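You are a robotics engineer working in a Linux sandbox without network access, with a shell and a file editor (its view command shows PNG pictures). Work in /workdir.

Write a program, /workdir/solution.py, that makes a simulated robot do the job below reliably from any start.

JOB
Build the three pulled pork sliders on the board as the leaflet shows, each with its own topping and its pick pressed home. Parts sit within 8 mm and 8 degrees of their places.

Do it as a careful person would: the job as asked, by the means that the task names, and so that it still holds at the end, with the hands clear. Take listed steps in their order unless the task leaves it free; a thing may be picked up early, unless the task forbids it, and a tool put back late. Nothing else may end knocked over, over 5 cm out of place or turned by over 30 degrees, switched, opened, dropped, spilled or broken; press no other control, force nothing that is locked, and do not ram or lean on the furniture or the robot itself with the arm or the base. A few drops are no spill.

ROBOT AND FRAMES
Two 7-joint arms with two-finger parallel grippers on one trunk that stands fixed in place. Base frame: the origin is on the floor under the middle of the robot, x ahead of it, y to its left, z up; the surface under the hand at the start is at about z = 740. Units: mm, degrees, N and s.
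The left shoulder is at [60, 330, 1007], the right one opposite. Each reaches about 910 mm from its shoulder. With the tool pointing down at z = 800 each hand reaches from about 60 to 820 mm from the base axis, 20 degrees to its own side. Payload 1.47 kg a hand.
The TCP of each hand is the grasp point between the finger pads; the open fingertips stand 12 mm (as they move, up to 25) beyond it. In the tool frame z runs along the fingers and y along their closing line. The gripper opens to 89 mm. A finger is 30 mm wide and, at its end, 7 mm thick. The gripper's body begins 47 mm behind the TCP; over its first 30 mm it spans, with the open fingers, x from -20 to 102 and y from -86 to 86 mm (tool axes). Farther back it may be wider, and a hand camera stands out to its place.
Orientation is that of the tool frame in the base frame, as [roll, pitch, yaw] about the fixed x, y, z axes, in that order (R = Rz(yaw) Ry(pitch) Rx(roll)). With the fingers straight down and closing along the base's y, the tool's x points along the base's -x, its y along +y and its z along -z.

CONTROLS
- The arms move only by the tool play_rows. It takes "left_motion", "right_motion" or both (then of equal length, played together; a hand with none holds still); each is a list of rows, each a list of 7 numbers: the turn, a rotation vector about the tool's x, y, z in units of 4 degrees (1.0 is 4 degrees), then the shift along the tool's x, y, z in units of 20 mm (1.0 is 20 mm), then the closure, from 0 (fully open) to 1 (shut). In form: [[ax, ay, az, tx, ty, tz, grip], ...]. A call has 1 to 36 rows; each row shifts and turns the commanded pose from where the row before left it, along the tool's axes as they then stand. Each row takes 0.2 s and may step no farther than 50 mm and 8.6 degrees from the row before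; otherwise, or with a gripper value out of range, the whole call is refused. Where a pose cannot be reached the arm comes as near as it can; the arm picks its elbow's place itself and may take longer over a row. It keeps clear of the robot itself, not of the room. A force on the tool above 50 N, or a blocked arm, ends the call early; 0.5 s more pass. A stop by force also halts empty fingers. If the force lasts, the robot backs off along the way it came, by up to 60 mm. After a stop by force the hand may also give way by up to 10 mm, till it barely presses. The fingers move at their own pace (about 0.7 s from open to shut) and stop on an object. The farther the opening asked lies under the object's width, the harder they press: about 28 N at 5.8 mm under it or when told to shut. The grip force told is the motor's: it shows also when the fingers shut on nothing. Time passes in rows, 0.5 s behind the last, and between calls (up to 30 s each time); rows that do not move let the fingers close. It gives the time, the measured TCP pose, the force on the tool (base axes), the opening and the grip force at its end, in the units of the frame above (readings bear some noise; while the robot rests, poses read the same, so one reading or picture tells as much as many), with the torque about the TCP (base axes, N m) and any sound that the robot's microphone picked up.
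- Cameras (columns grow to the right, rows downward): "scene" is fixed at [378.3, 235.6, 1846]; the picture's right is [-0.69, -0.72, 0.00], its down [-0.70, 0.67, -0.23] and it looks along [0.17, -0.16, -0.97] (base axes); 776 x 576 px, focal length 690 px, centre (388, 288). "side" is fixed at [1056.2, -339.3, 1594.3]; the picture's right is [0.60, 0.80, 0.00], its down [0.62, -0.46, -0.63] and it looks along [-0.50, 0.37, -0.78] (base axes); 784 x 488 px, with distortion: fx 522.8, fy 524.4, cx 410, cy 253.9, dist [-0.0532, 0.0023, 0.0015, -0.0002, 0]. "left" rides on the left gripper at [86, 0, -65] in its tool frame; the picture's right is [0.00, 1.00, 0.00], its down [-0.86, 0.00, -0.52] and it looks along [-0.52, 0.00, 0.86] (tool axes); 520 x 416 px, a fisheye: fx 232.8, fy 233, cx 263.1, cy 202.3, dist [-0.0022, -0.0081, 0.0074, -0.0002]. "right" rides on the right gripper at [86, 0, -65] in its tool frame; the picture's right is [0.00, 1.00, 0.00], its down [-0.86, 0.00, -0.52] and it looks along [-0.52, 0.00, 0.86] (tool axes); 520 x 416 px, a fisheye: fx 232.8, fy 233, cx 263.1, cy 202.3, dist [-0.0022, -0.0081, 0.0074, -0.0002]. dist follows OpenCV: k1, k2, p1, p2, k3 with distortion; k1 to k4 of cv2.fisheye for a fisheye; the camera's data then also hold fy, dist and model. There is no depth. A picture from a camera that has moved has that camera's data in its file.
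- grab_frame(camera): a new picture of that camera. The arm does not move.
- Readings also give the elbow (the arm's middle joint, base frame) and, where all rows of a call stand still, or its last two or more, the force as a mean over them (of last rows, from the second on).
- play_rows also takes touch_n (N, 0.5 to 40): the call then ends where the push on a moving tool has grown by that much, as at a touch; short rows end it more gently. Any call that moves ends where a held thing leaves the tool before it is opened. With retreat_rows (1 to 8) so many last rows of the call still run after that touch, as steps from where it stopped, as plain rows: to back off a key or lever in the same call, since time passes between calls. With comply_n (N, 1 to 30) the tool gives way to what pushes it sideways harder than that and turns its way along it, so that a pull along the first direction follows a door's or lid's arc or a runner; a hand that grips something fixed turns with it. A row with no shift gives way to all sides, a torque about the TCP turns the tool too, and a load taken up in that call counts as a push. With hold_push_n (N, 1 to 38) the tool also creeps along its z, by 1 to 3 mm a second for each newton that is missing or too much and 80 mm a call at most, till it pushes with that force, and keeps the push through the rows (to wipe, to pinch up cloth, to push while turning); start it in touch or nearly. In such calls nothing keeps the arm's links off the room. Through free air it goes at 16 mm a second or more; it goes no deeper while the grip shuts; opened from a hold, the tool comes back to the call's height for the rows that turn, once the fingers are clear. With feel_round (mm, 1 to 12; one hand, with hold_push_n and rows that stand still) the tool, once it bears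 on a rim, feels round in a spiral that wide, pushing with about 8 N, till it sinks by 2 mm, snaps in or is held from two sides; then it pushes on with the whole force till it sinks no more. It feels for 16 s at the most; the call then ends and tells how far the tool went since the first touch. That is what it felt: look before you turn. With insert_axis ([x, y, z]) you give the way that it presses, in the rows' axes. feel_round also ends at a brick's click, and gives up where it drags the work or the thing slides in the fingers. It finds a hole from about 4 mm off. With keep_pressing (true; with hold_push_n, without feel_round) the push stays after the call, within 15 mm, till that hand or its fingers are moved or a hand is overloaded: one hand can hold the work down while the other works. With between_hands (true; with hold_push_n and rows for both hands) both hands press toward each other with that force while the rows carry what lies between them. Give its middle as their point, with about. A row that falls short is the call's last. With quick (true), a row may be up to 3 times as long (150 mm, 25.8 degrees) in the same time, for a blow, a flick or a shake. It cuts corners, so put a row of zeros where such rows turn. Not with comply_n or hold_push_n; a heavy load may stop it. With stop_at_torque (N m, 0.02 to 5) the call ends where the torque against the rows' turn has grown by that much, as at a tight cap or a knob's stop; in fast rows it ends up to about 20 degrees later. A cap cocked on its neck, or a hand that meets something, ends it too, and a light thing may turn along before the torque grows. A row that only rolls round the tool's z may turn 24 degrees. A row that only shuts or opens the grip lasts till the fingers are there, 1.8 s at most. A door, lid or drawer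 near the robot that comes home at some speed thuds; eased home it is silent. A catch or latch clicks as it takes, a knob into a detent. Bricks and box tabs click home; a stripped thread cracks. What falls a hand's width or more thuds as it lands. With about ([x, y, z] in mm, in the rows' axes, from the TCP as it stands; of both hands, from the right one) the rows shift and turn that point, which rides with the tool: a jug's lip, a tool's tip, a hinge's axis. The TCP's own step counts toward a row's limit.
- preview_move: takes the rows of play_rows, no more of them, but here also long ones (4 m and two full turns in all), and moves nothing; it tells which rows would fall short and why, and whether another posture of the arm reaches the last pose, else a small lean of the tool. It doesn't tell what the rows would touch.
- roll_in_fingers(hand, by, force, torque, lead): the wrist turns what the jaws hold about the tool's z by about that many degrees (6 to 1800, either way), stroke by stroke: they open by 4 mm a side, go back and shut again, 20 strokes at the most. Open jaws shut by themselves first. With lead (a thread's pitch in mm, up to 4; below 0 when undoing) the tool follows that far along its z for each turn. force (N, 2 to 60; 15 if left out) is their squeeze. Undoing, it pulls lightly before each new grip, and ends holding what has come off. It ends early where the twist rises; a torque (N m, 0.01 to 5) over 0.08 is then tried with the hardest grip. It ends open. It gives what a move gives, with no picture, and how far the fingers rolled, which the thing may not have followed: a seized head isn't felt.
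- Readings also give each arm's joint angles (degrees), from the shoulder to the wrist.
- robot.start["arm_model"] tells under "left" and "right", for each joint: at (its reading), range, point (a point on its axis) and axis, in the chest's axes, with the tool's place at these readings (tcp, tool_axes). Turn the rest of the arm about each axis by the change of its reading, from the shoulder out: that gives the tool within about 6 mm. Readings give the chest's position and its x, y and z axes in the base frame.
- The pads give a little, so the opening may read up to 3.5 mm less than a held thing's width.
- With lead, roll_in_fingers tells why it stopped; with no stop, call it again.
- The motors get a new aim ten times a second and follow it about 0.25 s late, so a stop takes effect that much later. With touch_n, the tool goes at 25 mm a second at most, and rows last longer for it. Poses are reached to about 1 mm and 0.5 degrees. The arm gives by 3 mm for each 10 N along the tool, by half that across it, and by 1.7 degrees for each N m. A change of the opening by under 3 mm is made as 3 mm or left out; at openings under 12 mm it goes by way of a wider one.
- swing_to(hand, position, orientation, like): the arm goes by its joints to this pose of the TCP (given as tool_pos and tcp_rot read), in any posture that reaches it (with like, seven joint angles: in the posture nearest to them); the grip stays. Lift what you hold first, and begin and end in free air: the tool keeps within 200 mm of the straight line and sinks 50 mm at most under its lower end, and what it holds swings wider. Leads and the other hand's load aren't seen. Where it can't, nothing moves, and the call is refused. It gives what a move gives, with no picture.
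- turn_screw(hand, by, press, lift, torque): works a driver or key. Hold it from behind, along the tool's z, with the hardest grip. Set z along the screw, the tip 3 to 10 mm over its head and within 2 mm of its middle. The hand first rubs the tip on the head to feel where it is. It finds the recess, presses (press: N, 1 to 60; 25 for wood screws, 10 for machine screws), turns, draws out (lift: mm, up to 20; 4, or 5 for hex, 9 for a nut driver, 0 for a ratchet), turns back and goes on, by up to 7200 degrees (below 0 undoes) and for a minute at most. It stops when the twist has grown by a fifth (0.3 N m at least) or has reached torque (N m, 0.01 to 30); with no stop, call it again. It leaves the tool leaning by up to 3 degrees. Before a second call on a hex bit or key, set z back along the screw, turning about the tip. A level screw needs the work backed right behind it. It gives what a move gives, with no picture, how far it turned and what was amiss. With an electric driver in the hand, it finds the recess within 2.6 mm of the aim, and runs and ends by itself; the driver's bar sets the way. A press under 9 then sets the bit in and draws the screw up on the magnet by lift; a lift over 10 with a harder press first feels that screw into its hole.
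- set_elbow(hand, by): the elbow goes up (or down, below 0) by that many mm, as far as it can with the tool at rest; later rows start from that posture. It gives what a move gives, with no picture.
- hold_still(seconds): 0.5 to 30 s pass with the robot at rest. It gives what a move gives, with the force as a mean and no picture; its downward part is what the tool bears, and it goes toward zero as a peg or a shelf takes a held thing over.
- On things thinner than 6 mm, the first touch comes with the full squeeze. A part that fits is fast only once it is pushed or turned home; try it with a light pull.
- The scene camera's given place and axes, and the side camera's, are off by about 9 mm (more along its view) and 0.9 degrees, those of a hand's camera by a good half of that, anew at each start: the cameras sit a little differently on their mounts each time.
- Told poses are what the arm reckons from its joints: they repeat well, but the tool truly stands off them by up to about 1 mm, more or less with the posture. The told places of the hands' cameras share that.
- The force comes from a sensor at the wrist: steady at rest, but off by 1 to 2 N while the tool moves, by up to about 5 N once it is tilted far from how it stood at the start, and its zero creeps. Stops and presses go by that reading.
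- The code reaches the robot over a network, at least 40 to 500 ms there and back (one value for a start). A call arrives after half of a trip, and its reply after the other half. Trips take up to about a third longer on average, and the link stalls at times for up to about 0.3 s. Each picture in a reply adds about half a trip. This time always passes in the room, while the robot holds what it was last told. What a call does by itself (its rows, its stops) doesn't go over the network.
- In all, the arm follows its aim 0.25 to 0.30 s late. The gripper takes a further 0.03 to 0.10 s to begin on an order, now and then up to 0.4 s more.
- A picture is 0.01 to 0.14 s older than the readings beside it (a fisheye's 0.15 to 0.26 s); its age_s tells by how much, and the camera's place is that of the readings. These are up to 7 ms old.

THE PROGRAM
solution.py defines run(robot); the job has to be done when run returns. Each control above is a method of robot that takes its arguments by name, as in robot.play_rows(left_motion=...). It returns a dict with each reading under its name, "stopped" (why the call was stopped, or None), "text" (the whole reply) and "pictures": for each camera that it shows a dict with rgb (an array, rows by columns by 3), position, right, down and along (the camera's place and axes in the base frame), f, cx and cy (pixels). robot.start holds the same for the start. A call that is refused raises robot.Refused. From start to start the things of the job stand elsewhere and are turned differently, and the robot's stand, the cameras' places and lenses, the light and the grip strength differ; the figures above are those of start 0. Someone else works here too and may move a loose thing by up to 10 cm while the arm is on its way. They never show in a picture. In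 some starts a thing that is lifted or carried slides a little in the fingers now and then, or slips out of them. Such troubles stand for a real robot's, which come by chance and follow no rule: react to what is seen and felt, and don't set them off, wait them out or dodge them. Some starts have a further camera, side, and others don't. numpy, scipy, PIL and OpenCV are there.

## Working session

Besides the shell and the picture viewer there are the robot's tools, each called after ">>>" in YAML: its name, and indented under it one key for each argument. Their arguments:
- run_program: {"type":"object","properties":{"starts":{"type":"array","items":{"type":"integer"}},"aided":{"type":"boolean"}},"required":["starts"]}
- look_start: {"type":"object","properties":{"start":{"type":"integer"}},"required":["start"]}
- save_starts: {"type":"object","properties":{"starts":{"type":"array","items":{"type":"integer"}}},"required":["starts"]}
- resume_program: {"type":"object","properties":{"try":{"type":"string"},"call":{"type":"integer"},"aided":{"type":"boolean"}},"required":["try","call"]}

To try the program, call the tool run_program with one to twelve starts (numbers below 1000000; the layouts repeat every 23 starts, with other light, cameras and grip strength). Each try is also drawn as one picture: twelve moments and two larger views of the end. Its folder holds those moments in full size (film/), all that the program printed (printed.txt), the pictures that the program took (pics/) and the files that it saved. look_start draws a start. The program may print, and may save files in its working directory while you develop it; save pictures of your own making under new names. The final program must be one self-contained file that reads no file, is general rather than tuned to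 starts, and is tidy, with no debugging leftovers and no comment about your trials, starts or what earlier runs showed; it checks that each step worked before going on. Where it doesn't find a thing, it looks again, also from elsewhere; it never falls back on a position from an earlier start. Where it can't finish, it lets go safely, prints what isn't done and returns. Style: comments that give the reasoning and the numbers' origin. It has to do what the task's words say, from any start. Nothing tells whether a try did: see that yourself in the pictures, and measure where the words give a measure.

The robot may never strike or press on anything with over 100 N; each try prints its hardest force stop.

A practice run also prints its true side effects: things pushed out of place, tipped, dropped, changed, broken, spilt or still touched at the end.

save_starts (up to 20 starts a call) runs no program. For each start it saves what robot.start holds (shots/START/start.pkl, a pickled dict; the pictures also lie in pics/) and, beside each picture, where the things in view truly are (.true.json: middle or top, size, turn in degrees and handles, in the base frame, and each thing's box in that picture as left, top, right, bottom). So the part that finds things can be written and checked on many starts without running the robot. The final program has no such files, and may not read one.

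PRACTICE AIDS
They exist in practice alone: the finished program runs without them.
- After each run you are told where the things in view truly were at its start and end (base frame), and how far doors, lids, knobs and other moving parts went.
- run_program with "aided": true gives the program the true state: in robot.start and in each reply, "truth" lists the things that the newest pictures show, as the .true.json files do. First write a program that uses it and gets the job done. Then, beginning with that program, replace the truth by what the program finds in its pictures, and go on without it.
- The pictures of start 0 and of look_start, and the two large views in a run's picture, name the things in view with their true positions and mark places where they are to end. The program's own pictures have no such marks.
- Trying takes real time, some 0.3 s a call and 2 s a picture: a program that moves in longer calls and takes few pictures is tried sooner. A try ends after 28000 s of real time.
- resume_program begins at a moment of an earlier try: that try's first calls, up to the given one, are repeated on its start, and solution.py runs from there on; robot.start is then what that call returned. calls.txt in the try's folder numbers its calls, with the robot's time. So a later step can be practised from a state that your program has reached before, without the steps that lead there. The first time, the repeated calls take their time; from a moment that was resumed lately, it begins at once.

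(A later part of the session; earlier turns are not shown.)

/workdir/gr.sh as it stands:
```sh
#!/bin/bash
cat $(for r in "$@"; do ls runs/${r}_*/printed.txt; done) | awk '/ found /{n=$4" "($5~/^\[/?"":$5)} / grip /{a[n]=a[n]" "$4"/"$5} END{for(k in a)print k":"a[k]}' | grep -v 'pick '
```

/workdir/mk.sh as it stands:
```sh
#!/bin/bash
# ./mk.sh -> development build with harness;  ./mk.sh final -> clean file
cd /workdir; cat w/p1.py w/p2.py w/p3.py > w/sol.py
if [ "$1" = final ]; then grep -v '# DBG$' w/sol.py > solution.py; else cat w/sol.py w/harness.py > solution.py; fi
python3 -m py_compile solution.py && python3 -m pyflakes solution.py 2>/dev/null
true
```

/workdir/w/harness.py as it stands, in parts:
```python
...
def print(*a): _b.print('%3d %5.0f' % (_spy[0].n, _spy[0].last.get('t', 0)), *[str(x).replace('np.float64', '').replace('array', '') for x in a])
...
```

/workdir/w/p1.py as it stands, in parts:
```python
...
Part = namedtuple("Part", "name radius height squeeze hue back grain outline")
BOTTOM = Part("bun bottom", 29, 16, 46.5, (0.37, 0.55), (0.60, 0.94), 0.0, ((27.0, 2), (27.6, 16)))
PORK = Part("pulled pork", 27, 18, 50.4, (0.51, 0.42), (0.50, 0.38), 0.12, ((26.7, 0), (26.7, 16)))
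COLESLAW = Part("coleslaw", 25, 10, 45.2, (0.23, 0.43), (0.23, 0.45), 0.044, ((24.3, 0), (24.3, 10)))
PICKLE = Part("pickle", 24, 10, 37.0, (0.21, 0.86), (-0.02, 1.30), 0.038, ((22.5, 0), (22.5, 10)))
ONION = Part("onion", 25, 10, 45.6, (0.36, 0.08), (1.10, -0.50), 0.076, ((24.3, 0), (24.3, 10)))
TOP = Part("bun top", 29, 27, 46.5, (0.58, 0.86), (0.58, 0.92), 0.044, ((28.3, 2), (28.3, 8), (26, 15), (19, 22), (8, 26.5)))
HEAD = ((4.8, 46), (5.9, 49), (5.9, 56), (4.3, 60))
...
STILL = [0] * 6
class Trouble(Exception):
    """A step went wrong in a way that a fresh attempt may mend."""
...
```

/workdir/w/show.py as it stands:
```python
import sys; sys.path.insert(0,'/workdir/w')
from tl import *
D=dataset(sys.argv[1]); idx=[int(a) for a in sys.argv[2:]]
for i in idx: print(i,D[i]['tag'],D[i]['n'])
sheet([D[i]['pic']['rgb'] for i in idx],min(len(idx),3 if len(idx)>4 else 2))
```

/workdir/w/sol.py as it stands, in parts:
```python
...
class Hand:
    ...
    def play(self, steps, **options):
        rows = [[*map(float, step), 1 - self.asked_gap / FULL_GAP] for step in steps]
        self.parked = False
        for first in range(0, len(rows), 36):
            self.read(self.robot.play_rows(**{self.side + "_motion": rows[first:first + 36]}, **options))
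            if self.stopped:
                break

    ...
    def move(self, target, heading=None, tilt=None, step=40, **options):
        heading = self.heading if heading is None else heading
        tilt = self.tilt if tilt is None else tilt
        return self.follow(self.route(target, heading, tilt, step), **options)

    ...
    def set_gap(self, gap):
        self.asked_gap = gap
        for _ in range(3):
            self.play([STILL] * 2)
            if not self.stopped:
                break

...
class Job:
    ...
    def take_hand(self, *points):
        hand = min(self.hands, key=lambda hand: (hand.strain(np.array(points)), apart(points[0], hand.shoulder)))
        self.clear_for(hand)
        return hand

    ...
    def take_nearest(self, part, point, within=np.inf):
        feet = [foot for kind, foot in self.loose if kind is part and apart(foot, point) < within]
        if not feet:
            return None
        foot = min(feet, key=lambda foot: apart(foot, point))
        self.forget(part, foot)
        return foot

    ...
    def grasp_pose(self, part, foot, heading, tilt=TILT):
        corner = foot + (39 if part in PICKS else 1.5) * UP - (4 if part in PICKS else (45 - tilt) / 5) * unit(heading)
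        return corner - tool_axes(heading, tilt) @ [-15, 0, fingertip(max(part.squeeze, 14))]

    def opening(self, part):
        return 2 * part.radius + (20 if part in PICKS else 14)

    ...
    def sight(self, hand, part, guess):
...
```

```bash
cd /workdir && cut -c1-170 runs/031_start0/printed.txt | head -70 | grep -vE 'below'; sed -n '55,62p;156,162p;206,214p;226,233p' runs/031_start0/calls.txt | cut -c1-260; ./gr.sh 031
```

```text
  6    17   short [-2.   0.6 -2.4] ((3.178608403678732), (0.3159952230219338)) [ 14.6   1.9  29.3 129.   -2.6  19.7   2.2]
 18    31   calibrated 703 [0.25, 0.54] [-1.94, 1.21, -1.97, 0.4, 0.8, -0.21, 502.18, 104.63, -109.02]
 33    56   calibrated 718 [0.16, 0.56] [-3.65, 4.68, 1.51, 0.61, 0.43, 0.61, 504.38, 106.3, -109.0]
 40    65   found bun bottom [622.7 358.8 741.7] on 744.0 miss 0.4 swell 0.7 support 1.00
 42    70   grip 48.4 5.4 [-0.6 -0.8  2.5]
 44    73    ~ held bun bottom [474.0, 206.0, 776.0] tilt 0 pic 15
 44    73   held (([0.2, 2.6, 0. ]), (-1.3), (0.62)) 48.4 5.0
 51    82    ~ AT bun bottom [532.0, 189.0, 766.0] tilt 0 pic 16
 51    82   inspect 0 bun bottom [-0.7  0.2] swell -0.9 support 0.98
 56    88   found bun bottom [601.1 440.5 742.7] on 744.0 miss 0.0 swell 0.7 support 1.00
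 58    93    >> stopped in row 2 (left hand): the held thing left the tool; the commanded p (47.2, 6.9, [599.8, 441.2, 774.1])
 59    94    >> stopped in row 2 (left hand): the held thing left the tool; the commanded p (49.2, 9.7, [599.6, 441.1, 774.1])
 60    95   grip 46.4 3.1 [ 0.5 -0.8  0.8]
 62    99    ~ held bun bottom [451.0, 133.0, 778.0] tilt 0 pic 19
 62    99   held (([1.4, 2.1, 0. ]), (-1.2), (0.6)) 46.4 3.0
 69   108    ~ AT bun bottom [504.0, 106.0, 766.0] tilt 0 pic 20
 69   108   inspect 1 bun bottom [0.7 0.9] swell -2.0 support 1.00
 74   115   found bun bottom [579.  522.8 743.6] on 744.0 miss 0.1 swell -0.7 support 1.00
 76   121   grip 48.0 5.0 [ 0.3 -0.6  2.5]
 78   127    ~ held bun bottom [427.0, 59.0, 789.0] tilt 0 pic 23
 78   127   held (([ 0.2, -1.4,  0. ]), (-1.7), (0.65)) 48.0 5.1
 87   140    ~ AT bun bottom [475.0, 21.0, 766.0] tilt 0 pic 24
 87   140   inspect 2 bun bottom [ 0.4 -0.9] swell -0.7 support 1.00
 93   151   found pulled pork [ 725.9 -112.3  739.5] on 744.0 miss 0.5 swell -0.1 support 0.96
 95   155   grip 52.0 5.2 [-0.1  0.1  0.4]
 97   160    ~ held pulled pork portion [492.0, 143.0, 794.0] tilt 0 pic 27
 97   160   held (([1. , 2.6, 0. ]), (-0.8), (0.75)) 52.0 5.1
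104   168    ~ AT pulled pork portion [534.0, 189.0, 783.0] tilt 0 pic 28
104   168   inspect 0 pulled pork [ 2.2 -0.3] swell -0.4 support 0.75
109   175   found pulled pork [ 732.3 -196.7  740.4] on 744.0 miss 0.9 swell -0.2 support 0.96
111   180   grip 52.0 6.1 [ 0.2 -0.2 -0.4]
113   185    ~ held pulled pork portion [459.0, 63.0, 794.0] tilt 0 pic 31
113   185   held (([2.2, 2.4, 0. ]), (-0.6), (0.81)) 52.0 5.9
120   193    ~ AT pulled pork portion [500.0, 106.0, 783.0] tilt 0 pic 32
120   193   inspect 1 pulled pork [-3.2  0.7] swell -0.4 support 0.73
125   200   found pulled pork [ 739.  -281.   741.8] on 744.0 miss 0.7 swell -0.1 support 0.96
127   204   grip 52.4 7.0 [-0.3  0.   0.2]
129   209    ~ held pulled pork portion [426.0, -20.0, 795.0] tilt 1 pic 35
129   209   held (([2. , 2.3, 0. ]), (-0.9), (0.88)) 52.4 6.8
136   218    ~ AT pulled pork portion [477.0, 22.0, 783.0] tilt 0 pic 36
136   218   inspect 2 pulled pork [3.  0.7] swell 0.0 support 0.73
141   224   found coleslaw [ 566.3 -244.8  740.7] on 744.0 miss 0.1 swell 0.1 support 1.00
143   228   grip 46.8 6.6 [ 0.1 -0.2  0. ]
145   232    ~ held coleslaw portion [490.0, 143.0, 810.0] tilt 1 pic 39
145   232   held (([0.7, 2.2, 0. ]), (-0.4), (0.96)) 46.8 6.1
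152   241    ~ AT coleslaw portion [533.0, 189.0, 797.0] tilt 0 pic 40
152   241   inspect 0 coleslaw [ 1.1 -0. ] swell 0.3 support 1.00
157   248   found pickle [ 585.3 -320.4  742.5] on 744.0 miss 0.5 swell 1.3 support 1.00
159   253    >> stopped in row 2 (right hand): the held thing left the tool; the commanded  (39.2, 1.2, [583.5, -320.8, 773.7])
160   254   grip 37.2 2.9 [ 0.  -0.2 -0.4]
162   258    ~ held pickle slice [461.0, 64.0, 809.0] tilt 1 pic 43
162   258   held (([3.1, 2.6, 0. ]), (-1.0), (0.56)) 37.2 2.4
169   267    ~ AT pickle slice [506.0, 107.0, 797.0] tilt 0 pic 44
169   267   inspect 1 pickle [2.6 1.1] swell -0.5 support 1.00
174   273   found onion [ 546.9 -169.9  740. ] on 744.0 miss 0.3 swell -0.0 support 1.00
176   277   grip 47.2 4.8 [-0.1 -0.1  0. ]
178   280    ~ held onion slice [428.0, -18.0, 809.0] tilt 1 pic 47
178   280   held (([0.6, 1.7, 0. ]), (-0.9), (0.94)) 47.2 5.4
185   289    ~ AT onion slice [475.0, 23.0, 797.0] tilt 0 pic 48
185   289   inspect 2 onion [1.1 0.5] swell 0.5 support 1.00
191   299   found bun top [713.5 383.2 745.4] on 744.0 miss 0.2 swell 0.2 support 1.00
55 87.8 s play_rows
56 87.9 s grab_frame
57 90.9 s play_rows
58 92.9 s play_rows
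59 93.9 s play_rows
60 95.0 s play_rows
61 99.3 s play_rows
62 99.4 s grab_frame
156 248.5 s play_rows
157 248.6 s grab_frame
158 250.6 s play_rows
159 252.7 s play_rows
160 253.8 s play_rows
161 258.3 s play_rows
162 258.4 s grab_frame
206 323.3 s play_rows
207 323.4 s grab_frame
208 326.9 s play_rows
209 328.2 s play_rows
210 328.9 s play_rows
211 329.9 s play_rows
212 330.9 s play_rows
213 336.0 s play_rows
214 336.1 s grab_frame
226 353.1 s play_rows
227 353.2 s grab_frame
228 356.7 s play_rows
229 358.8 s play_rows
230 360.0 s play_rows
231 361.2 s play_rows
232 367.7 s play_rows
233 367.8 s grab_frame
pickle : 37.2/2.9 38.9/5.6 39.5/4.5 39.0/4.2 39.1/5.1
pulled pork: 52.0/5.2 52.0/6.1 52.4/7.0 52.5/5.9 52.5/5.9 51.6/4.3 52.5/4.0 52.5/3.9 52.8/4.7 52.5/4.8 52.8/4.2 52.5/3.7 52.4/5.3 52.4/6.0 52.1/4.3
onion : 47.2/4.8 47.3/3.9 47.6/3.7 48.0/3.9 47.7/3.7 46.8/3.8 47.7/4.2
bun top: 48.0/4.5 45.6/4.6 48.0/4.6 48.1/5.1 48.4/4.1 48.4/4.7 49.3/5.2 48.6/4.4 48.6/4.4 48.3/4.9 48.3/4.1 48.6/4.8 48.4/5.5 48.0/4.5 48.4/4.2
green pick: 14.0/27.3 13.6/27.9 14.0/20.2 14.1/21.9 13.9/27.4
bun bottom: 48.4/5.4 46.4/3.1 48.0/5.0 48.4/5.0 48.7/4.0 48.7/4.8 48.6/5.7 49.3/5.0 48.6/4.4 48.6/4.7 48.6/5.1 48.6/4.8 48.0/5.2 48.0/5.4 48.4/4.2
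purple pick: 14.0/28.2 13.9/27.5 13.6/19.6 13.4/21.6 13.6/28.3
yellow pick: 14.0/27.9 13.9/27.7 14.0/19.5 14.1/21.9 13.9/27.9
coleslaw : 46.8/6.6 47.3/6.1 47.6/4.1 47.7/4.7 47.7/4.5
```

```bash
cd /workdir && python3 w/show.py 031_start0 18 19 20 54 55 56
```

```text
18 ['look', 'hover', 'sight', 'fetch'] 56
19 ['look', 'present', 'seat', 'build'] 62
20 ['look', 'look_down', 'look_at_site', 'inspect'] 69
54 ['look', 'hover', 'sight', 'fetch'] 207
55 ['look', 'present', 'seat', 'build'] 214
56 ['look', 'look_down', 'look_at_site', 'inspect'] 221
```

View /workdir/w/a.png

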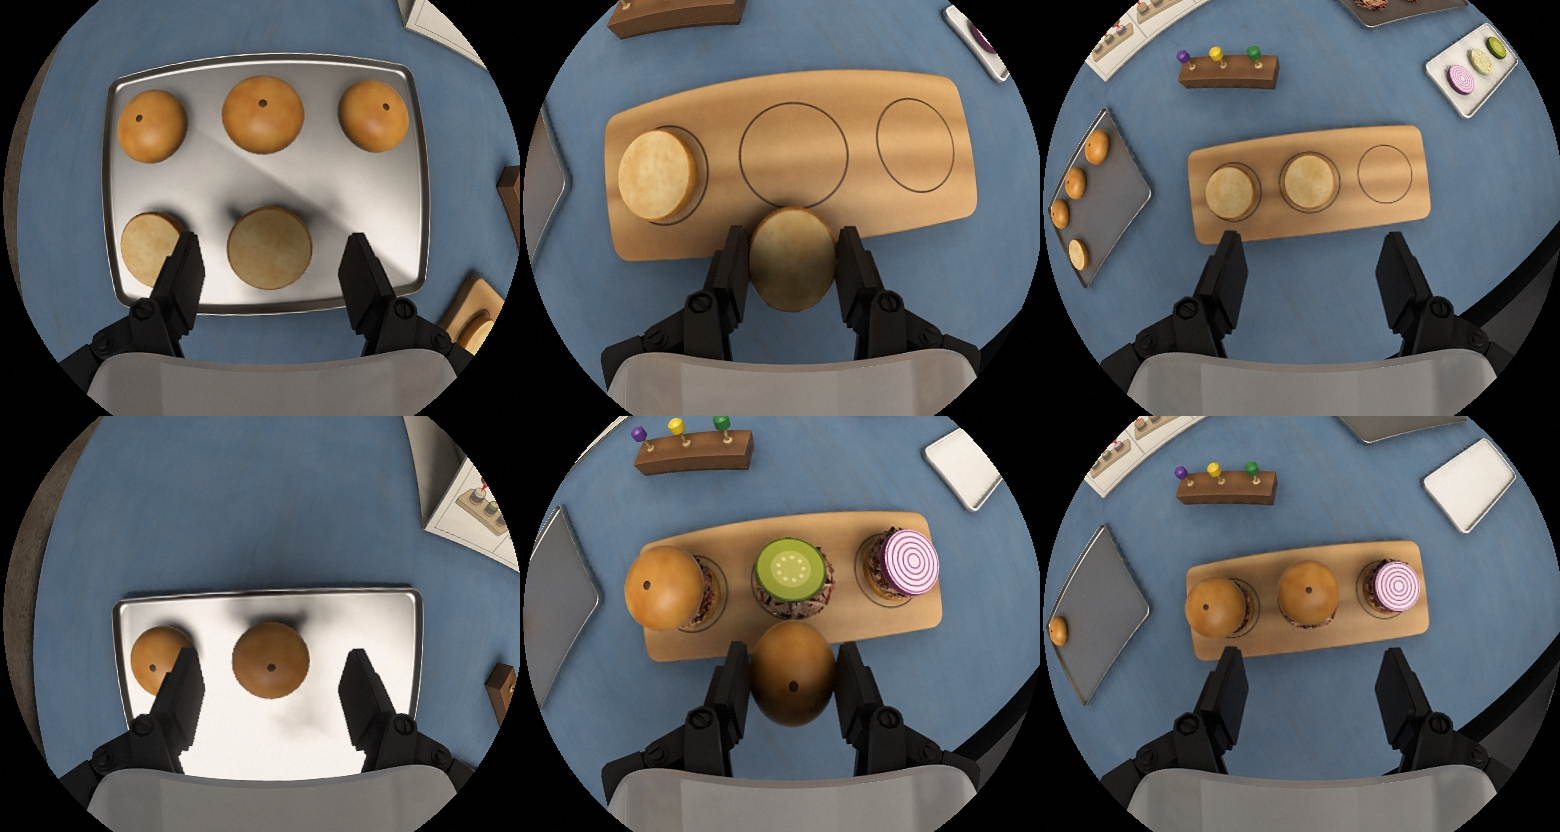

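```bash
cd /workdir && awk 'NR>1{printf "%s %.1f %s\n",$1,$2-p,$4} {p=$2}' runs/031_start0/calls.txt | sed -n '41p;57,59p;75p;94p;110p;126p;142p;158,159p;175p;192p;208,211p;228,230p' | tr '\n' ';'; grep -h -B1 -A3 settling runs/0[12]*/printed.txt | cut -c1-150 | head -40
cat > solution.py <<'E'
def run(robot):
    def go(gaps):
        r=robot.play_rows(left_motion=[[0]*6+[1-g/89] for g in gaps]); print(gaps[-1],len(gaps),r['t'],r['left_finger_gap'],r['left_finger_force'],r['left_wrist_force'],r['stopped']); return r
    for k in range(8):
        go([62]); go([58.5,55.5,52.5,49.5,46.5]); go([46.5]); go([72,72]); print()
E
```

```text
42 1.5 play_rows;58 2.0 play_rows;59 1.0 play_rows;60 1.1 play_rows;76 2.0 play_rows;95 1.3 play_rows;111 2.0 play_rows;127 1.3 play_rows;143 1.2 play_rows;159 2.1 play_rows;160 1.1 play_rows;176 1.5 play_rows;193 1.2 play_rows;209 1.3 play_rows;210 0.7 play_rows;211 1.0 play_rows;212 1.0 play_rows;229 2.1 play_rows;230 1.2 play_rows;231 1.2 play_rows;185   276   found pickle [479.4  40.3 790.9] on 758.0 miss 0.1 swell -3.0 support 0.58
187   280   settling 41.6 0.3
188   281   grip 41.6 0.8 [-0.1 -0.3 -0.5]
189   283 Setback: the pickle slipped out of the fingers
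192   286    >> left hand out of reach, approached as far as the arm can: row 1 (row 1: the
--
106   162   found pulled pork [ 699.6 -180.5  741.7] on 744.0 miss 0.2 swell 0.0 support 0.92
108   166   settling 55.2 7.9
109   167   settling 55.2 7.5
110   168   settling 55.2 7.8
111   170   grip 55.2 7.4 [-1.1 -0.6  0.6]
113   173    ~ held pulled pork portion [520.0, 34.0, 791.0] tilt 5 pic 30
113   173    ~ AT bun bottom [461.0, 53.0, 766.0] tilt 0 pic 30
--
178   271   found coleslaw [ 576.4 -261.   743.6] on 744.0 miss 0.2 swell -0.0 support 1.00
180   276   settling 46.1 23.7
181   276    >> stopped in row 2 (right hand): the held thing left the tool; the commanded  (47.6, 4.8, [575.2, -262.0, 773.2])
182   278   grip 47.6 3.5 [-0.1 -0.3 -0.2]
184   282    ~ held coleslaw portion [489.0, 87.0, 809.0] tilt 0 pic 50
--
146   273   found coleslaw [ 546.7 -305.9  741.2] on 744.0 miss 0.4 swell 0.0 support 0.96
148   279   settling 46.5 19.5
149   280   grip 47.7 4.1 [-0.7  0.   0.1]
150   284    >> stopped in row 15 (right hand): the held thing left the tool; the commanded (45.6, 0.1, [555.3, -4.1, 830.9])
150   284 Setback: the coleslaw slipped out of the fingers
--
 90   148    >> stopped in row 9 (right hand): the force on the tool changed by as much as  (39.3, 5.2, [336.0, 78.3, 776.6])
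 93   154   settling 36.9 0.1
 94   155   settling 36.9 0.0
 95   156   settling 36.9 0.1
 95   156   grip 36.9 0.1 [-0.5  0.3 -0.1]
 95   156 Stopped because the fingers did not get a clean hold of the pickle.
 95   156 Not done: bun bottom on slider 1, bun bottom on slider 2, bun bottom on slider 3, pulled pork on slider 1, pulled pork on slider 2, pulled p
```

>>> resume_program:
  try: "031_start0"
  call: 57

```text
start 0: the program ran to its end; ended at 137 s after 32 calls; force stops 0; side effects: ws heel1 broken; picture: runs/032_start0/film.png
truly, at the start (base frame, mm): slider board middle [504.0, 106.0, 749.0], turned -109.0 degrees; bun bottom middle [579.0, 522.0, 752.0], turned -75.0 degrees; pulled pork portion middle [728.0, -112.0, 753.0], turned -86.0 degrees; coleslaw portion middle [569.0, -245.0, 749.0], turned -76.0 degrees; bun top middle [670.0, 546.0, 757.0], turned -75.0 degrees; bun bottom middle [601.0, 440.0, 752.0], turned -75.0 degrees; pulled pork portion middle [735.0, -197.0, 753.0], turned -86.0 degrees; pickle slice middle [588.0, -321.0, 749.0], turned -76.0 degrees; bun top middle [692.0, 464.0, 757.0], turned -75.0 degrees; bun bottom middle [623.0, 358.0, 752.0], turned -75.0 degrees; pulled pork portion middle [742.0, -282.0, 753.0], turned -86.0 degrees; onion slice middle [549.0, -169.0, 749.0], turned -76.0 degrees; bun top middle [714.0, 382.0, 757.0], turned -75.0 degrees; yellow pick middle [681.0, 136.0, 777.0], turned -123.0 degrees; green pick middle [657.0, 98.0, 777.0], turned -123.0 degrees; purple pick middle [706.0, 173.0, 777.0], turned -123.0 degrees
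truly, at the end (base frame, mm): slider board middle [504.0, 106.0, 749.0], turned -109.0 degrees; bun bottom middle [579.0, 522.0, 752.0], turned -75.0 degrees; pulled pork portion middle [728.0, -112.0, 753.0], turned -86.0 degrees; coleslaw portion middle [569.0, -245.0, 749.0], turned -76.0 degrees; bun top middle [670.0, 546.0, 757.0], turned -75.0 degrees; bun bottom middle [611.0, 442.0, 752.0], turned -75.0 degrees; pulled pork portion middle [735.0, -197.0, 753.0], turned -86.0 degrees; pickle slice middle [588.0, -321.0, 749.0], turned -76.0 degrees; bun top middle [692.0, 464.0, 757.0], turned -75.0 degrees; bun bottom middle [532.0, 189.0, 766.0], turned -95.0 degrees; pulled pork portion middle [742.0, -282.0, 753.0], turned -86.0 degrees; onion slice middle [549.0, -169.0, 749.0], turned -76.0 degrees; bun top middle [714.0, 382.0, 757.0], turned -75.0 degrees; yellow pick middle [681.0, 136.0, 777.0], turned -123.0 degrees; green pick middle [657.0, 98.0, 777.0], turned -123.0 degrees; purple pick middle [706.0, 173.0, 777.0], turned -123.0 degrees
62 1 92.0 61.6 0.1 [0.3, -0.8, -0.2] None
46.5 5 94.6 48.4 0.4 [0.4, -0.7, 0.0] None
46.5 1 96.5 49.2 0.3 [0.6, -0.8, 0.4] stopped in row 1 (left hand): the held thing left the tool; the commanded pose is now the measured one
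72 2 97.8 72.0 0.0 [0.6, -0.8, -0.4] None

62 1 98.8 62.0 0.0 [0.6, -0.9, -0.4] None
46.5 5 101.4 46.4 3.6 [0.7, -1.0, 2.2] None
46.5 1 102.3 46.4 3.0 [0.8, -1.0, 2.2] None
72 2 103.8 72.0 0.0 [0.4, -0.9, 0.0] None

62 1 104.8 62.0 0.0 [0.4, -1.0, -0.1] None
46.5 5 107.1 46.0 3.8 [0.6, -1.0, 2.4] None
46.5 1 108.0 46.0 3.3 [0.5, -0.9, 2.6] None
72 2 109.2 71.6 0.1 [0.2, -0.7, -0.1] None

62 1 110.3 61.6 0.0 [0.2, -0.8, -0.1] None
46.5 5 112.9 47.6 3.4 [0.4, -0.5, -0.1] stopped in row 5 (left hand): the held thing left the tool; the commanded pose is now the measured one
46.5 1 113.8 47.2 2.7 [0.5, -0.6, 0.0] None
72 2 115.0 71.6 0.1 [0.4, -0.5, -0.1] None

62 1 116.1 61.6 0.0 [0.4, -0.5, 0.0] None
46.5 5 118.6 47.2 5.3 [0.4, -0.7, 0.0] stopped in row 5 (left hand): the held thing left the tool; the commanded pose is now the measured one
46.5 1 119.5 49.2 6.9 [0.1, -1.2, 0.4] stopped in row 1 (left hand): the held thing left the tool; the commanded pose is now the measured one
72 2 120.8 71.6 0.0 [0.4, -1.0, -0.5] None

62 1 121.9 61.6 0.0 [0.4, -1.1, -0.5] None
46.5 5 123.8 46.8 2.9 [0.1, -1.0, 2.1] None
46.5 1 124.7 46.8 3.5 [0.1, -1.1, 2.4] None
72 2 126.1 72.4 0.0 [0.7, -1.1, -0.2] None

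62 1 127.2 62.4 0.1 [0.7, -1.1, -0.3] None
46.5 5 129.3 45.6 3.8 [0.1, -1.1, 2.4] None
46.5 1 130.1 45.6 4.2 [0.1, -0.8, 2.6] None
72 2 131.6 72.0 0.2 [0.5, -0.4, -0.3] None

62 1 132.7 62.0 0.0 [0.4, -0.5, -0.3] None
46.5 5 134.9 46.8 3.8 [0.1, -0.4, 2.6] None
46.5 1 135.8 46.8 2.7 [0.2, -0.4, 2.5] None
72 2 137.1 72.4 0.0 [0.5, -0.6, -0.1] None
```

```bash
cd /workdir && ls runs/031_start0 runs/020_start8; grep -l -E 'settling [0-9.]+ (1[0-9]|2[0-9])\.' runs/*/printed.txt; for d in runs/01[2-9]_* runs/02*_* runs/031*; do n=$(grep -c 'in row [12] .*left the tool' $d/printed.txt); m=$(grep -c ' grip ' $d/printed.txt); echo -n "$(basename $d):$n/$m "; done; ls runs | head -40 | tr '\n' ' '
```

```text
runs/020_start8:
calls.txt
data.pkl
film
film.png
pics
printed.txt
solution.py

runs/031_start0:
calls.txt
data.pkl
film
film.png
pics
printed.txt
solution.py
runs/015_start19/printed.txt
runs/015_start7/printed.txt
runs/031_start0/printed.txt
runs/031_start7/printed.txt
012_start1:0/16 012_start3:0/10 012_start4:0/15 013_start10:0/15 013_start11:0/0 013_start12:0/0 013_start13:0/0 013_start3:1/16 013_start5:0/15 013_start6:0/16 013_start7:0/0 013_start8:0/0 013_start9:1/15 014_start3:0/0 015_start11:0/15 015_start12:0/17 015_start13:0/17 015_start14:2/15 015_start15:0/5 015_start16:1/16 015_start17:0/15 015_start18:0/15 015_start19:2/15 015_start20:2/15 015_start7:2/16 015_start8:0/17 016_start11:0/1 017_start12:0/1 018_start12:0/1 019_start13:0/0 020_start12:0/15 020_start13:0/17 020_start15:0/16 020_start3:0/15 020_start7:0/9 020_start8:0/16 021_start7:0/1 022_start12:0/1 023_start12:0/3 024_start12:0/5 025_start12:0/10 026_start12:0/6 027_start12:0/3 028_start17:0/20 029_start17:0/10 031_start0:8/15 031_start2:0/15 031_start21:0/15 031_start22:0/15 031_start7:0/17 003_start0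 004_start0 005_start0 006_start0 007_start0 008_start0 009_start10 009_start2 009_start4 009_start8 010_start0 011_start0 011_start4 012_start1 012_start3 012_start4 013_start10 013_start11 013_start12 013_start13 013_start3 013_start5 013_start6 013_start7 013_start8 013_start9 014_start3 015_start11 015_start12 015_start13 015_start14 015_start15 015_start16 015_start17 015_start18 015_start19 015_start20 015_start7 015_start8 016_start11 
```

```bash
cd /workdir && for d in 013_start3 013_start9 015_start14 015_start16 015_start19 015_start20 015_start7 031_start7; do echo "== $d"; grep -E -B1 -A1 'in row [12] .*left the tool|settling' runs/$d/printed.txt | cut -c1-140 | sed 's/stopped in row//; s/: the held thing left the tool; the commanded//' | head -12; done; for d in runs/00[5-8]_start0 runs/01[01]_start0; do echo $d; grep -E ' grip |left the tool' $d/printed.txt | cut -c1-90 | head -16 | awk '{printf "%s/%s ", $4,$5}'; echo; done
```

```text
== 013_start3
209   313   grip 49.6 17.9 [ 0.2 -0.1  0.5]
210   314    >>  2 (left hand) pose is now the measured one
210   314 Setback: the bun top slipped out of the fingers
== 013_start9
168   308   found onion [ 537.4 -229.7  745.8] on 744.0 miss 0.7 swell -0.3 support 1.00
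170   314    >>  2 (right hand) pose is now the measured one
171   315   grip 48.0 3.0 [-0.2 -0.3 -0.1]
== 015_start14
171   266   found onion [ 534.9 -169.5  740.8] on 744.0 miss 0.3 swell -0.1 support 1.00
173   270    >>  2 (right hand)  (48.0, 2.6, [534.5, -169.0, 773.8])
174   271   grip 48.0 2.8 [-0.2  0.7  0. ]
--
207   320   found bun top [723.1 315.2 743.6] on 744.0 miss 0.3 swell 0.0 support 1.00
209   326    >>  2 (left hand) p (53.0, 8.4, [721.5, 315.6, 773.3])
210   327   grip 51.1 2.5 [-0.4 -0.2  0.1]
== 015_start16
232   375   found bun top [768.2 538.7 744.1] on 744.0 miss 0.4 swell -0.1 support 1.00
234   381    >>  2 (left hand) p (51.1, 4.1, [767.2, 537.7, 773.5])
235   382   grip 50.9 2.0 [0.5 0.2 0.3]
== 015_start19
178   271   found coleslaw [ 576.4 -261.   743.6] on 744.0 miss 0.2 swell -0.0 support 1.00
180   276   settling 46.1 23.7
181   276    >>  2 (right hand)  (47.6, 4.8, [575.2, -262.0, 773.2])
182   278   grip 47.6 3.5 [-0.1 -0.3 -0.2]
--
229   353   found bun top [743.4 487.6 746.3] on 744.0 miss 0.5 swell -0.2 support 1.00
231   359    >>  2 (left hand) p (53.2, 8.2, [740.6, 487.1, 773.5])
232   360   grip 50.8 2.9 [ 0.1 -0.2  1.3]
== 015_start20
141   253   found coleslaw [ 546.9 -227.4  742.2] on 744.0 miss 0.1 swell 0.0 support 0.98
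143   259    >>  2 (right hand)  (46.7, 2.1, [545.6, -228.4, 773.9])
144   260   grip 46.7 1.9 [0.2 0.7 0.2]
--
174   308   found onion [ 540.3 -149.7  744.2] on 744.0 miss 0.1 swell -0.2 support 1.00
176   313    >>  2 (right hand)  (48.0, 2.0, [538.5, -150.6, 774.3])
177   314   grip 48.0 2.5 [-0.1  0.5  0.1]
== 015_start7
146   273   found coleslaw [ 546.7 -305.9  741.2] on 744.0 miss 0.4 swell 0.0 support 0.96
148   279   settling 46.5 19.5
149   280   grip 47.7 4.1 [-0.7  0.   0.1]
--
178   330   found pickle [ 543.5 -383.7  745.6] on 744.0 miss 0.3 swell 0.7 support 1.00
180   336    >>  2 (right hand)  (41.5, 1.3, [541.3, -383.3, 774.6])
181   337   grip 41.5 1.6 [-0.5  0.   0. ]
--
244   450   found bun top [648.2 458.1 744.8] on 744.0 miss 0.3 swell -0.1 support 1.00
246   457    >>  2 (left hand) p (51.1, 6.8, [647.1, 457.3, 773.8])
247   458   grip 50.5 1.9 [0.4 0.3 1.4]
== 031_start7
198   376   short [-2.6 -0.3  1.7] ((3.155664557020967), (0.3397319632757496)) [ 60.4  30.2 -22.   93.6  47.6  46.5 -77.4]
203   386   settling 45.3 23.3
204   387   grip 46.8 3.8 [1.1 0.3 0. ]
runs/005_start0
row/1 row/1 row/1 row/1 
runs/006_start0
t/41.0 t/58.5 t/76.2 row/1 grip/t grip/t grip/t t/162.4 row/1 t/181.6 t/199.7 t/219.9 t/239.6 t/258.5 
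runs/007_start0

runs/008_start0

runs/010_start0

runs/011_start0
stopped/in stopped/in stopped/in 
```

```bash
cd /workdir && cat > solution.py <<'E'
import numpy as np
def run(robot):
    def go(gaps,shift=(0,0,0)):
        return robot.play_rows(left_motion=[[0]*3+[s/20/len(gaps) for s in shift]+[1-g/89] for g in gaps])
    def f(r): return '%.1f/%.1f%s'%(r['left_finger_gap'],r['left_finger_force'],'*' if r['stopped'] else '')
    for ask in (56,54,52,50,48):
        out=[]
        for k in range(8):
            out.append(f(go([ask]))+','+f(go([ask]))); go([66])
        print(ask,' '.join(out))
E
```

```text
(no output)
```

>>> resume_program:
  try: "031_start0"
  call: 57

```text
start 0: the program ran to its end; ended at 222 s after 120 calls; force stops 0; side effects: none; picture: runs/033_start0/film.png
truly, at the start (base frame, mm): slider board middle [504.0, 106.0, 749.0], turned -109.0 degrees; bun bottom middle [579.0, 522.0, 752.0], turned -75.0 degrees; pulled pork portion middle [728.0, -112.0, 753.0], turned -86.0 degrees; coleslaw portion middle [569.0, -245.0, 749.0], turned -76.0 degrees; bun top middle [670.0, 546.0, 757.0], turned -75.0 degrees; bun bottom middle [601.0, 440.0, 752.0], turned -75.0 degrees; pulled pork portion middle [735.0, -197.0, 753.0], turned -86.0 degrees; pickle slice middle [588.0, -321.0, 749.0], turned -76.0 degrees; bun top middle [692.0, 464.0, 757.0], turned -75.0 degrees; bun bottom middle [623.0, 358.0, 752.0], turned -75.0 degrees; pulled pork portion middle [742.0, -282.0, 753.0], turned -86.0 degrees; onion slice middle [549.0, -169.0, 749.0], turned -76.0 degrees; bun top middle [714.0, 382.0, 757.0], turned -75.0 degrees; yellow pick middle [681.0, 136.0, 777.0], turned -123.0 degrees; green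 pick middle [657.0, 98.0, 777.0], turned -123.0 degrees; purple pick middle [706.0, 173.0, 777.0], turned -123.0 degrees
truly, at the end (base frame, mm): slider board middle [504.0, 106.0, 749.0], turned -109.0 degrees; bun bottom middle [580.0, 522.0, 752.0], turned -75.0 degrees; pulled pork portion middle [728.0, -112.0, 753.0], turned -86.0 degrees; coleslaw portion middle [569.0, -245.0, 749.0], turned -76.0 degrees; bun top middle [670.0, 546.0, 757.0], turned -75.0 degrees; bun bottom middle [626.0, 445.0, 752.0], turned -67.0 degrees; pulled pork portion middle [735.0, -197.0, 753.0], turned -86.0 degrees; pickle slice middle [588.0, -321.0, 749.0], turned -76.0 degrees; bun top middle [692.0, 464.0, 757.0], turned -75.0 degrees; bun bottom middle [532.0, 189.0, 766.0], turned -95.0 degrees; pulled pork portion middle [742.0, -282.0, 753.0], turned -86.0 degrees; onion slice middle [549.0, -169.0, 749.0], turned -76.0 degrees; bun top middle [714.0, 382.0, 757.0], turned -75.0 degrees; yellow pick middle [681.0, 136.0, 777.0], turned -123.0 degrees; green pick middle [657.0, 98.0, 777.0], turned -123.0 degrees; purple pick middle [706.0, 173.0, 777.0], turned -123.0 degrees
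56 56.0/0.2,56.0/0.9 56.0/1.0,56.0/0.9 56.4/0.1*,56.4/0.7 56.4/0.4*,56.4/0.2 56.4/0.3*,56.4/0.9 56.4/0.0*,56.4/0.0 56.0/0.9*,56.0/0.6 54.8/1.6,54.4/1.1
54 53.2/2.2,53.2/2.3 54.4/0.7,54.4/1.4 53.2/1.8,53.2/1.7 53.2/2.1,53.2/1.9 53.2/1.7,53.2/1.2 52.8/2.2,52.8/1.6 54.4/1.1,54.4/1.4 53.2/1.8,53.2/2.1
52 50.4/3.1,50.4/3.2 50.4/3.2,50.4/2.8 50.0/3.0,50.0/3.9 52.4/2.1,52.4/1.6 50.4/3.0,50.4/2.7 50.4/4.4,50.4/3.1 50.8/3.1,51.2/2.4 52.8/1.9,52.4/2.0
50 51.2/1.4*,51.2/2.2 45.6/14.3,50.0/2.2 50.8/2.2,50.8/2.2 48.0/4.2,48.0/3.7 50.8/2.6,50.8/1.7 50.8/4.3*,50.4/2.7 48.8/4.1,48.8/4.0 50.8/2.5,50.8/2.9
48 48.8/4.0,48.8/4.0 48.8/1.3*,48.0/0.0* 48.4/0.8,48.4/0.9 48.4/0.2,48.4/0.4 47.6/0.6,47.6/0.5 47.6/0.5,47.6/0.1 47.6/0.0,47.6/0.1 47.6/0.0,47.6/0.1
```

```bash
cd /workdir && grep -E '^(BOTTOM|PORK|COLESLAW|PICKLE|ONION|TOP) =' runs/015_start7/solution.py | cut -c1-60; cat > solution.py <<'E'
import numpy as np
def run(robot):
    def go(rows):
        return robot.play_rows(left_motion=[[0]*3+[f*.866/20,0,f*.5/20]+[1-g/89] for g,f in rows])
    def f(r): return '%.1f/%.1f%s'%(r['left_finger_gap'],r['left_finger_force'],'*' if r['stopped'] else '')
    ask=51
    for name,start,rows in (('still66',66,[(ask,0)]),('move66',66,[(ask,.3)]),('still78',78,[(ask,0)]),('still60',60,[(ask,0)]),('movelong',66,[(ask,.1)]*8)):
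        out=[]
        for k in range(10):
            t=go([(start,0),(start,.6-sum(r[1] for r in rows))])['t']; r=go(rows)
            out.append('%.1fs:'%(r['t']-t)+f(r)+','+f(robot.hold_still(seconds=1)))
        print(name,' '.join(out))
E
```

```text
BOTTOM = Part("bun bottom", 29, 16, 50.0, (0.37, 0.55), ((27
PORK = Part("pulled pork", 27, 18, 51.4, (0.51, 0.42), ((26.
COLESLAW = Part("coleslaw", 25, 10, 46.2, (0.23, 0.43), ((24
PICKLE = Part("pickle", 24, 10, 41.0, (0.21, 0.86), ((22.5, 
ONION = Part("onion", 25, 10, 47.0, (0.36, 0.08), ((24.3, 0)
TOP = Part("bun top", 29, 27, 50.0, (0.58, 0.86), ((28.3, 2)
```

>>> resume_program:
  try: "031_start0"
  call: 57

```text
start 0: the program ran to its end; ended at 314 s after 150 calls; force stops 0; side effects: ws heel1 is still touched; picture: runs/034_start0/film.png
truly, at the start (base frame, mm): slider board middle [504.0, 106.0, 749.0], turned -109.0 degrees; bun bottom middle [579.0, 522.0, 752.0], turned -75.0 degrees; pulled pork portion middle [728.0, -112.0, 753.0], turned -86.0 degrees; coleslaw portion middle [569.0, -245.0, 749.0], turned -76.0 degrees; bun top middle [670.0, 546.0, 757.0], turned -75.0 degrees; bun bottom middle [601.0, 440.0, 752.0], turned -75.0 degrees; pulled pork portion middle [735.0, -197.0, 753.0], turned -86.0 degrees; pickle slice middle [588.0, -321.0, 749.0], turned -76.0 degrees; bun top middle [692.0, 464.0, 757.0], turned -75.0 degrees; bun bottom middle [623.0, 358.0, 752.0], turned -75.0 degrees; pulled pork portion middle [742.0, -282.0, 753.0], turned -86.0 degrees; onion slice middle [549.0, -169.0, 749.0], turned -76.0 degrees; bun top middle [714.0, 382.0, 757.0], turned -75.0 degrees; yellow pick middle [681.0, 136.0, 777.0], turned -123.0 degrees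; green pick middle [657.0, 98.0, 777.0], turned -123.0 degrees; purple pick middle [706.0, 173.0, 777.0], turned -123.0 degrees
truly, at the end (base frame, mm): slider board middle [504.0, 106.0, 749.0], turned -109.0 degrees; bun bottom middle [579.0, 522.0, 752.0], turned -75.0 degrees; pulled pork portion middle [728.0, -112.0, 753.0], turned -86.0 degrees; coleslaw portion middle [569.0, -245.0, 749.0], turned -76.0 degrees; bun top middle [670.0, 547.0, 757.0], turned -75.0 degrees; bun bottom middle [644.0, 449.0, 753.0], turned -70.0 degrees; pulled pork portion middle [735.0, -197.0, 753.0], turned -86.0 degrees; pickle slice middle [588.0, -321.0, 749.0], turned -76.0 degrees; bun top middle [699.0, 467.0, 757.0], turned -77.0 degrees; bun bottom middle [532.0, 189.0, 766.0], turned -95.0 degrees; pulled pork portion middle [742.0, -282.0, 753.0], turned -86.0 degrees; onion slice middle [549.0, -169.0, 749.0], turned -76.0 degrees; bun top middle [714.0, 382.0, 757.0], turned -75.0 degrees; yellow pick middle [681.0, 136.0, 777.0], turned -123.0 degrees; green pick middle [657.0, 98.0, 777.0], turned -123.0 degrees; purple pick middle [706.0, 173.0, 777.0], turned -123.0 degrees
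still66 1.1s:52.0/2.4,52.0/3.0 1.0s:52.0/3.1,52.0/2.2 1.8s:52.0/6.0*,54.4/0.4 1.7s:52.0/1.5*,52.4/1.4 1.3s:50.0/3.3,50.0/2.9 1.1s:52.0/2.9,51.6/2.4 1.3s:49.6/2.8,49.6/3.4 1.8s:51.6/5.7*,50.8/2.9 1.3s:50.0/3.9,50.0/3.5 1.0s:51.6/2.0,51.6/2.1
move66 1.3s:49.2/4.0,49.2/4.3 1.3s:51.6/1.9,51.6/2.4 1.2s:48.8/3.9,48.8/4.0 1.3s:51.6/2.1,51.6/2.3 1.3s:49.6/3.5,49.6/3.3 1.8s:51.6/1.5*,51.6/2.3 1.1s:51.6/2.4,51.6/1.4 1.7s:52.8/3.1*,50.8/2.7 1.3s:51.6/2.6,51.6/2.4 1.8s:50.8/2.8,50.8/2.0
still78 1.1s:51.6/2.3,51.6/2.5 1.3s:49.6/3.2,49.6/3.6 1.5s:50.0/2.6,50.0/2.5 1.3s:51.6/2.4,51.6/2.0 1.7s:50.0/2.7,50.0/3.0 1.0s:51.6/2.2,51.6/1.7 1.3s:49.2/4.1,49.2/3.2 1.0s:49.6/3.7,49.6/3.3 1.3s:49.6/2.6,49.6/3.6 1.5s:49.6/3.0,49.6/3.5
still60 1.1s:51.2/3.0,51.6/2.0 1.5s:50.0/2.9,50.0/3.4 1.0s:51.6/2.2,51.6/2.2 1.1s:51.6/2.7,51.6/2.2 1.2s:49.2/3.8,49.2/3.2 1.3s:49.6/3.1,49.6/3.4 1.3s:49.6/3.5,49.6/3.2 1.0s:51.2/2.1,51.6/2.6 1.3s:49.6/3.0,50.0/3.3 1.0s:51.6/2.0,51.6/2.0
movelong 2.7s:50.4/2.8,50.4/3.0 2.6s:49.6/3.4,49.6/3.2 2.7s:51.2/2.2,51.6/2.8 2.6s:49.6/2.5,49.6/3.2 2.7s:51.2/1.8,51.6/2.1 2.6s:50.0/3.1,50.0/3.4 2.4s:51.6/1.8*,51.6/1.6 2.6s:49.2/3.3,49.2/3.8 2.7s:49.2/3.4,49.2/2.6 1.6s:51.6/1.6*,51.6/1.2
```

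```bash
cd /workdir && for d in runs/01[235]_* runs/020_* runs/028* runs/030* runs/031*; do grep -B3 'slipped out' $d/printed.txt | grep -E 'grip |slipped|left the tool' | sed 's/stopped in row//; s/: the held thing left the tool; the commanded//; s/out of the fingers//' | cut -c1-100 | tr -s ' ' | tr '\n' '|' | sed "s#^#$(basename $d) #; s/slipped |/slipped\n      /g"; done | grep -v '^ *$' | cut -c1-200
```

```text
012_start3 140 214 grip 52.7 2.9 [ 0.2 -0.6 0.7]|141 216 >> 8 (right hand) pose is now the measured one|141 216 Setback: the pulled pork slipped
      185 273 grip 42.5 2.2 [-0.3 -0.1 1. ]|186 278 >> 18 (right hand) pose is now the measured one|186 278 Setback: the pickle slipped
      013_start3 209 313 grip 49.6 17.9 [ 0.2 -0.1 0.5]|210 314 >> 2 (left hand) pose is now the measured one|210 314 Setback: the bun top slipped
      015_start12  92 139 grip 52.5 2.8 [-0.1 0.1 0. ]| 93 142 >> 8 (right hand) (50.7, 0.1, [641.6, -21.0, 794.3])| 93 142 Setback: the pulled pork slipped
      186 273 grip 41.6 2.0 [-0.5 0.3 0.4]|187 277 >> 17 (right hand) (40.8, 0.1, [516.9, 22.0, 831.9])|187 277 Setback: the pickle slipped
      015_start13 138 209 grip 47.2 3.2 [-0.1 -0.1 -0.8]|139 212 >> 11 (right hand) (45.6, 0.1, [559.9, -48.5, 794.8])|139 212 Setback: the coleslaw slipped
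      175 257 grip 41.6 2.6 [0.3 0.6 0. ]|176 261 >> 18 (right hand) (40.8, 0.0, [469.3, 36.9, 833.6])|176 261 Setback: the pickle slipped
      188 281 grip 41.6 0.8 [-0.1 -0.3 -0.5]|189 283 Setback: the pickle slipped
      330 496 grip 52.0 0.8 [-0.7 -1. 3.5]|331 498 Setback: the pulled pork slipped
      015_start15  95 149 grip 52.8 3.4 [-0.5 -0.6 0.6]| 96 151 >> 5 (right hand) (50.8, 0.0, [666.3, -125.9, 793.5])| 96 151 Setback: the pulled pork slipped
      015_start7 149 280 grip 47.7 4.1 [-0.7 0. 0.1]|150 284 >> 15 (right hand) (45.6, 0.1, [555.3, -4.1, 830.9])|150 284 Setback: the coleslaw slipped
      015_start8 124 226 grip 52.9 3.2 [-0.4 0.2 0.5]|125 229 >> 8 (right hand) (51.7, 0.0, [611.1, -179.9, 794.1])|125 229 Setback: the pulled pork slipped
      137 247 grip 52.4 2.0 [-0.3 0.1 0.3]|138 251 Setback: the pulled pork slipped
      020_start13 114 166 grip 52.4 4.3 [-0.6 0.2 -0.2]|115 168 >> 5 (right hand) (49.7, 0.1, [681.9, -188.6, 794.5])|115 168 Setback: the pulled pork slipped
      020_start15 140 220 grip 47.2 4.0 [-0.5 -0.2 0.4]|141 222 >> 7 (right hand) (44.8, 0.0, [543.2, -165.8, 794.4])|141 222 Setback: the coleslaw slipped
      020_start7 140 270 grip 47.7 5.2 [-0.7 -0.1 0. ]|141 272 >> 9 (right hand) (45.3, 0.0, [572.0, -157.8, 792.7])|141 272 Setback: the coleslaw slipped
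      153 291 grip 47.1 4.4 [-0.6 0.2 -0.1]|154 294 >> 11 (right hand) (45.3, 0.1, [558.5, -13.4, 831.3])|154 294 Setback: the coleslaw slipped
      176 335 grip 45.9 0.8 [-1.5 -1.3 5.2]|177 338 Setback: the coleslaw slipped
      028_start17 446 771 grip 47.6 3.5 [-0.6 0.6 0.3]|447 773 >> 9 (right hand) (45.2, 0.1, [515.8, -285.8, 793.6])|447 773 CASE FAILED the onion slipped
      030_start17 443 716 grip 46.4 0.9 [-0.4 0.9 1.9]|444 717 Setback the onion slipped
      465 751 grip 46.4 2.4 [0.4 0.4 1.4]|466 752 >> 3 (left hand) p (45.2, 0.0, [430.8, 194.8, 804.3])|466 752 Setback the onion slipped
      476 766 grip 47.6 3.9 [-0.4 0.7 0. ]|477 768 >> 5 (left hand) p (45.2, 0.0, [434.7, -87.0, 800.0])|477 768 CASE FAILED the coleslaw slipped
      561 903 grip 47.6 3.4 [-0.8 0.4 2.2]|562 904 >> 3 (right hand) (45.2, 0.0, [430.1, 194.4, 802.7])|562 904 CASE FAILED the onion slipped
      031_start7 180 338 grip 47.7 3.7 [-0.6 0.1 0. ]|181 340 >> 6 (right hand) (45.6, 0.1, [487.7, -151.1, 822.4])|181 340 Setback: the onion slipped
```

```bash
cd /workdir && sed -i 's/29, 16, 46.5/29, 16, 50.0/; s/29, 27, 46.5/29, 27, 50.0/; s/24, 10, 37.0/24, 10, 40.5/' w/p1.py && cat > w/x5.py <<'E'
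def _extra(self):
    for part, reps in ((PORK,3),(COLESLAW,3),(ONION,3),(PICKLE,4),(TOP,4)):
        guess = self.take_nearest(part, np.array([500,0,0]))
        hand = self.take_hand(guess); out=[]
        for _ in range(reps):
            foot, heading = self.sight(hand, part, guess); guess = foot
            hand.move(self.grasp_pose(part, foot, heading), heading, step=4, touch_n=4)
            for k in range(6):
                hand.asked_gap = part.squeeze; hand.play([STILL]*2)
                out.append('%.1f/%.1f%s' % (hand.gap, hand.grip_force, '*' * bool(hand.stopped)))
                if hand.stopped or hand.grip_force > 7: hand.set_gap(part.squeeze)
                hand.set_gap(self.opening(part))
        print(part.name, part.squeeze, ' '.join(out))
    raise Trouble('end')
E
python3 w/res.py 031_start0 36 w/x5.py
```

```text
(no output)
```

>>> resume_program:
  try: "031_start0"
  call: 36
  aided: true

```text
start 0: the program ran to its end; ended at 544 s after 345 calls; force stops 0; side effects: none; picture: runs/035_start0/film.png
truly, at the start (base frame, mm): slider board middle [504.0, 106.0, 749.0], turned -109.0 degrees; bun bottom middle [579.0, 522.0, 752.0], turned -75.0 degrees; pulled pork portion middle [728.0, -112.0, 753.0], turned -86.0 degrees; coleslaw portion middle [569.0, -245.0, 749.0], turned -76.0 degrees; bun top middle [670.0, 546.0, 757.0], turned -75.0 degrees; bun bottom middle [601.0, 440.0, 752.0], turned -75.0 degrees; pulled pork portion middle [735.0, -197.0, 753.0], turned -86.0 degrees; pickle slice middle [588.0, -321.0, 749.0], turned -76.0 degrees; bun top middle [692.0, 464.0, 757.0], turned -75.0 degrees; bun bottom middle [623.0, 358.0, 752.0], turned -75.0 degrees; pulled pork portion middle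 [742.0, -282.0, 753.0], turned -86.0 degrees; onion slice middle [549.0, -169.0, 749.0], turned -76.0 degrees; bun top middle [714.0, 382.0, 757.0], turned -75.0 degrees; yellow pick middle [681.0, 136.0, 777.0], turned -123.0 degrees; green pick middle [657.0, 98.0, 777.0], turned -123.0 degrees; purple pick middle [706.0, 173.0, 777.0], turned -123.0 degrees
truly, at the end (base frame, mm): slider board middle [504.0, 106.0, 749.0], turned -109.0 degrees; bun bottom middle [580.0, 520.0, 752.0], turned -75.0 degrees; pulled pork portion middle [732.0, -111.0, 753.0], turned -84.0 degrees; coleslaw portion middle [572.0, -249.0, 749.0], turned -75.0 degrees; bun top middle [671.0, 544.0, 757.0], turned -75.0 degrees; bun bottom middle [601.0, 438.0, 752.0], turned -75.0 degrees; pulled pork portion middle [735.0, -197.0, 753.0], turned -86.0 degrees; pickle slice middle [598.0, -326.0, 749.0], turned -75.0 degrees; bun top middle [692.0, 462.0, 757.0], turned -75.0 degrees; bun bottom middle [623.0, 356.0, 752.0], turned -75.0 degrees; pulled pork portion middle [742.0, -282.0, 753.0], turned -86.0 degrees; onion slice middle [552.0, -171.0, 749.0], turned -78.0 degrees; bun top middle [732.0, 380.0, 757.0], turned -75.0 degrees; yellow pick middle [681.0, 136.0, 777.0], turned -123.0 degrees; green pick middle [657.0, 98.0, 777.0], turned -123.0 degrees; purple pick middle [706.0, 173.0, 777.0], turned -123.0 degrees
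                                                                                                                                                                                                                                                                                                                                                                                                                                                                                                                                                                                                                                                                                                                                                                                                                                                                                                                                                                                                                                                                                                                                                                                                                                                                                                                                                                                                                                                                                                                                                                                                                                                                                                                                                                                                                                                                                                                                                                                                                                                                                                                                                                                                                                                                                                                                                                                                                                                                                                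                                                                                                  .
```

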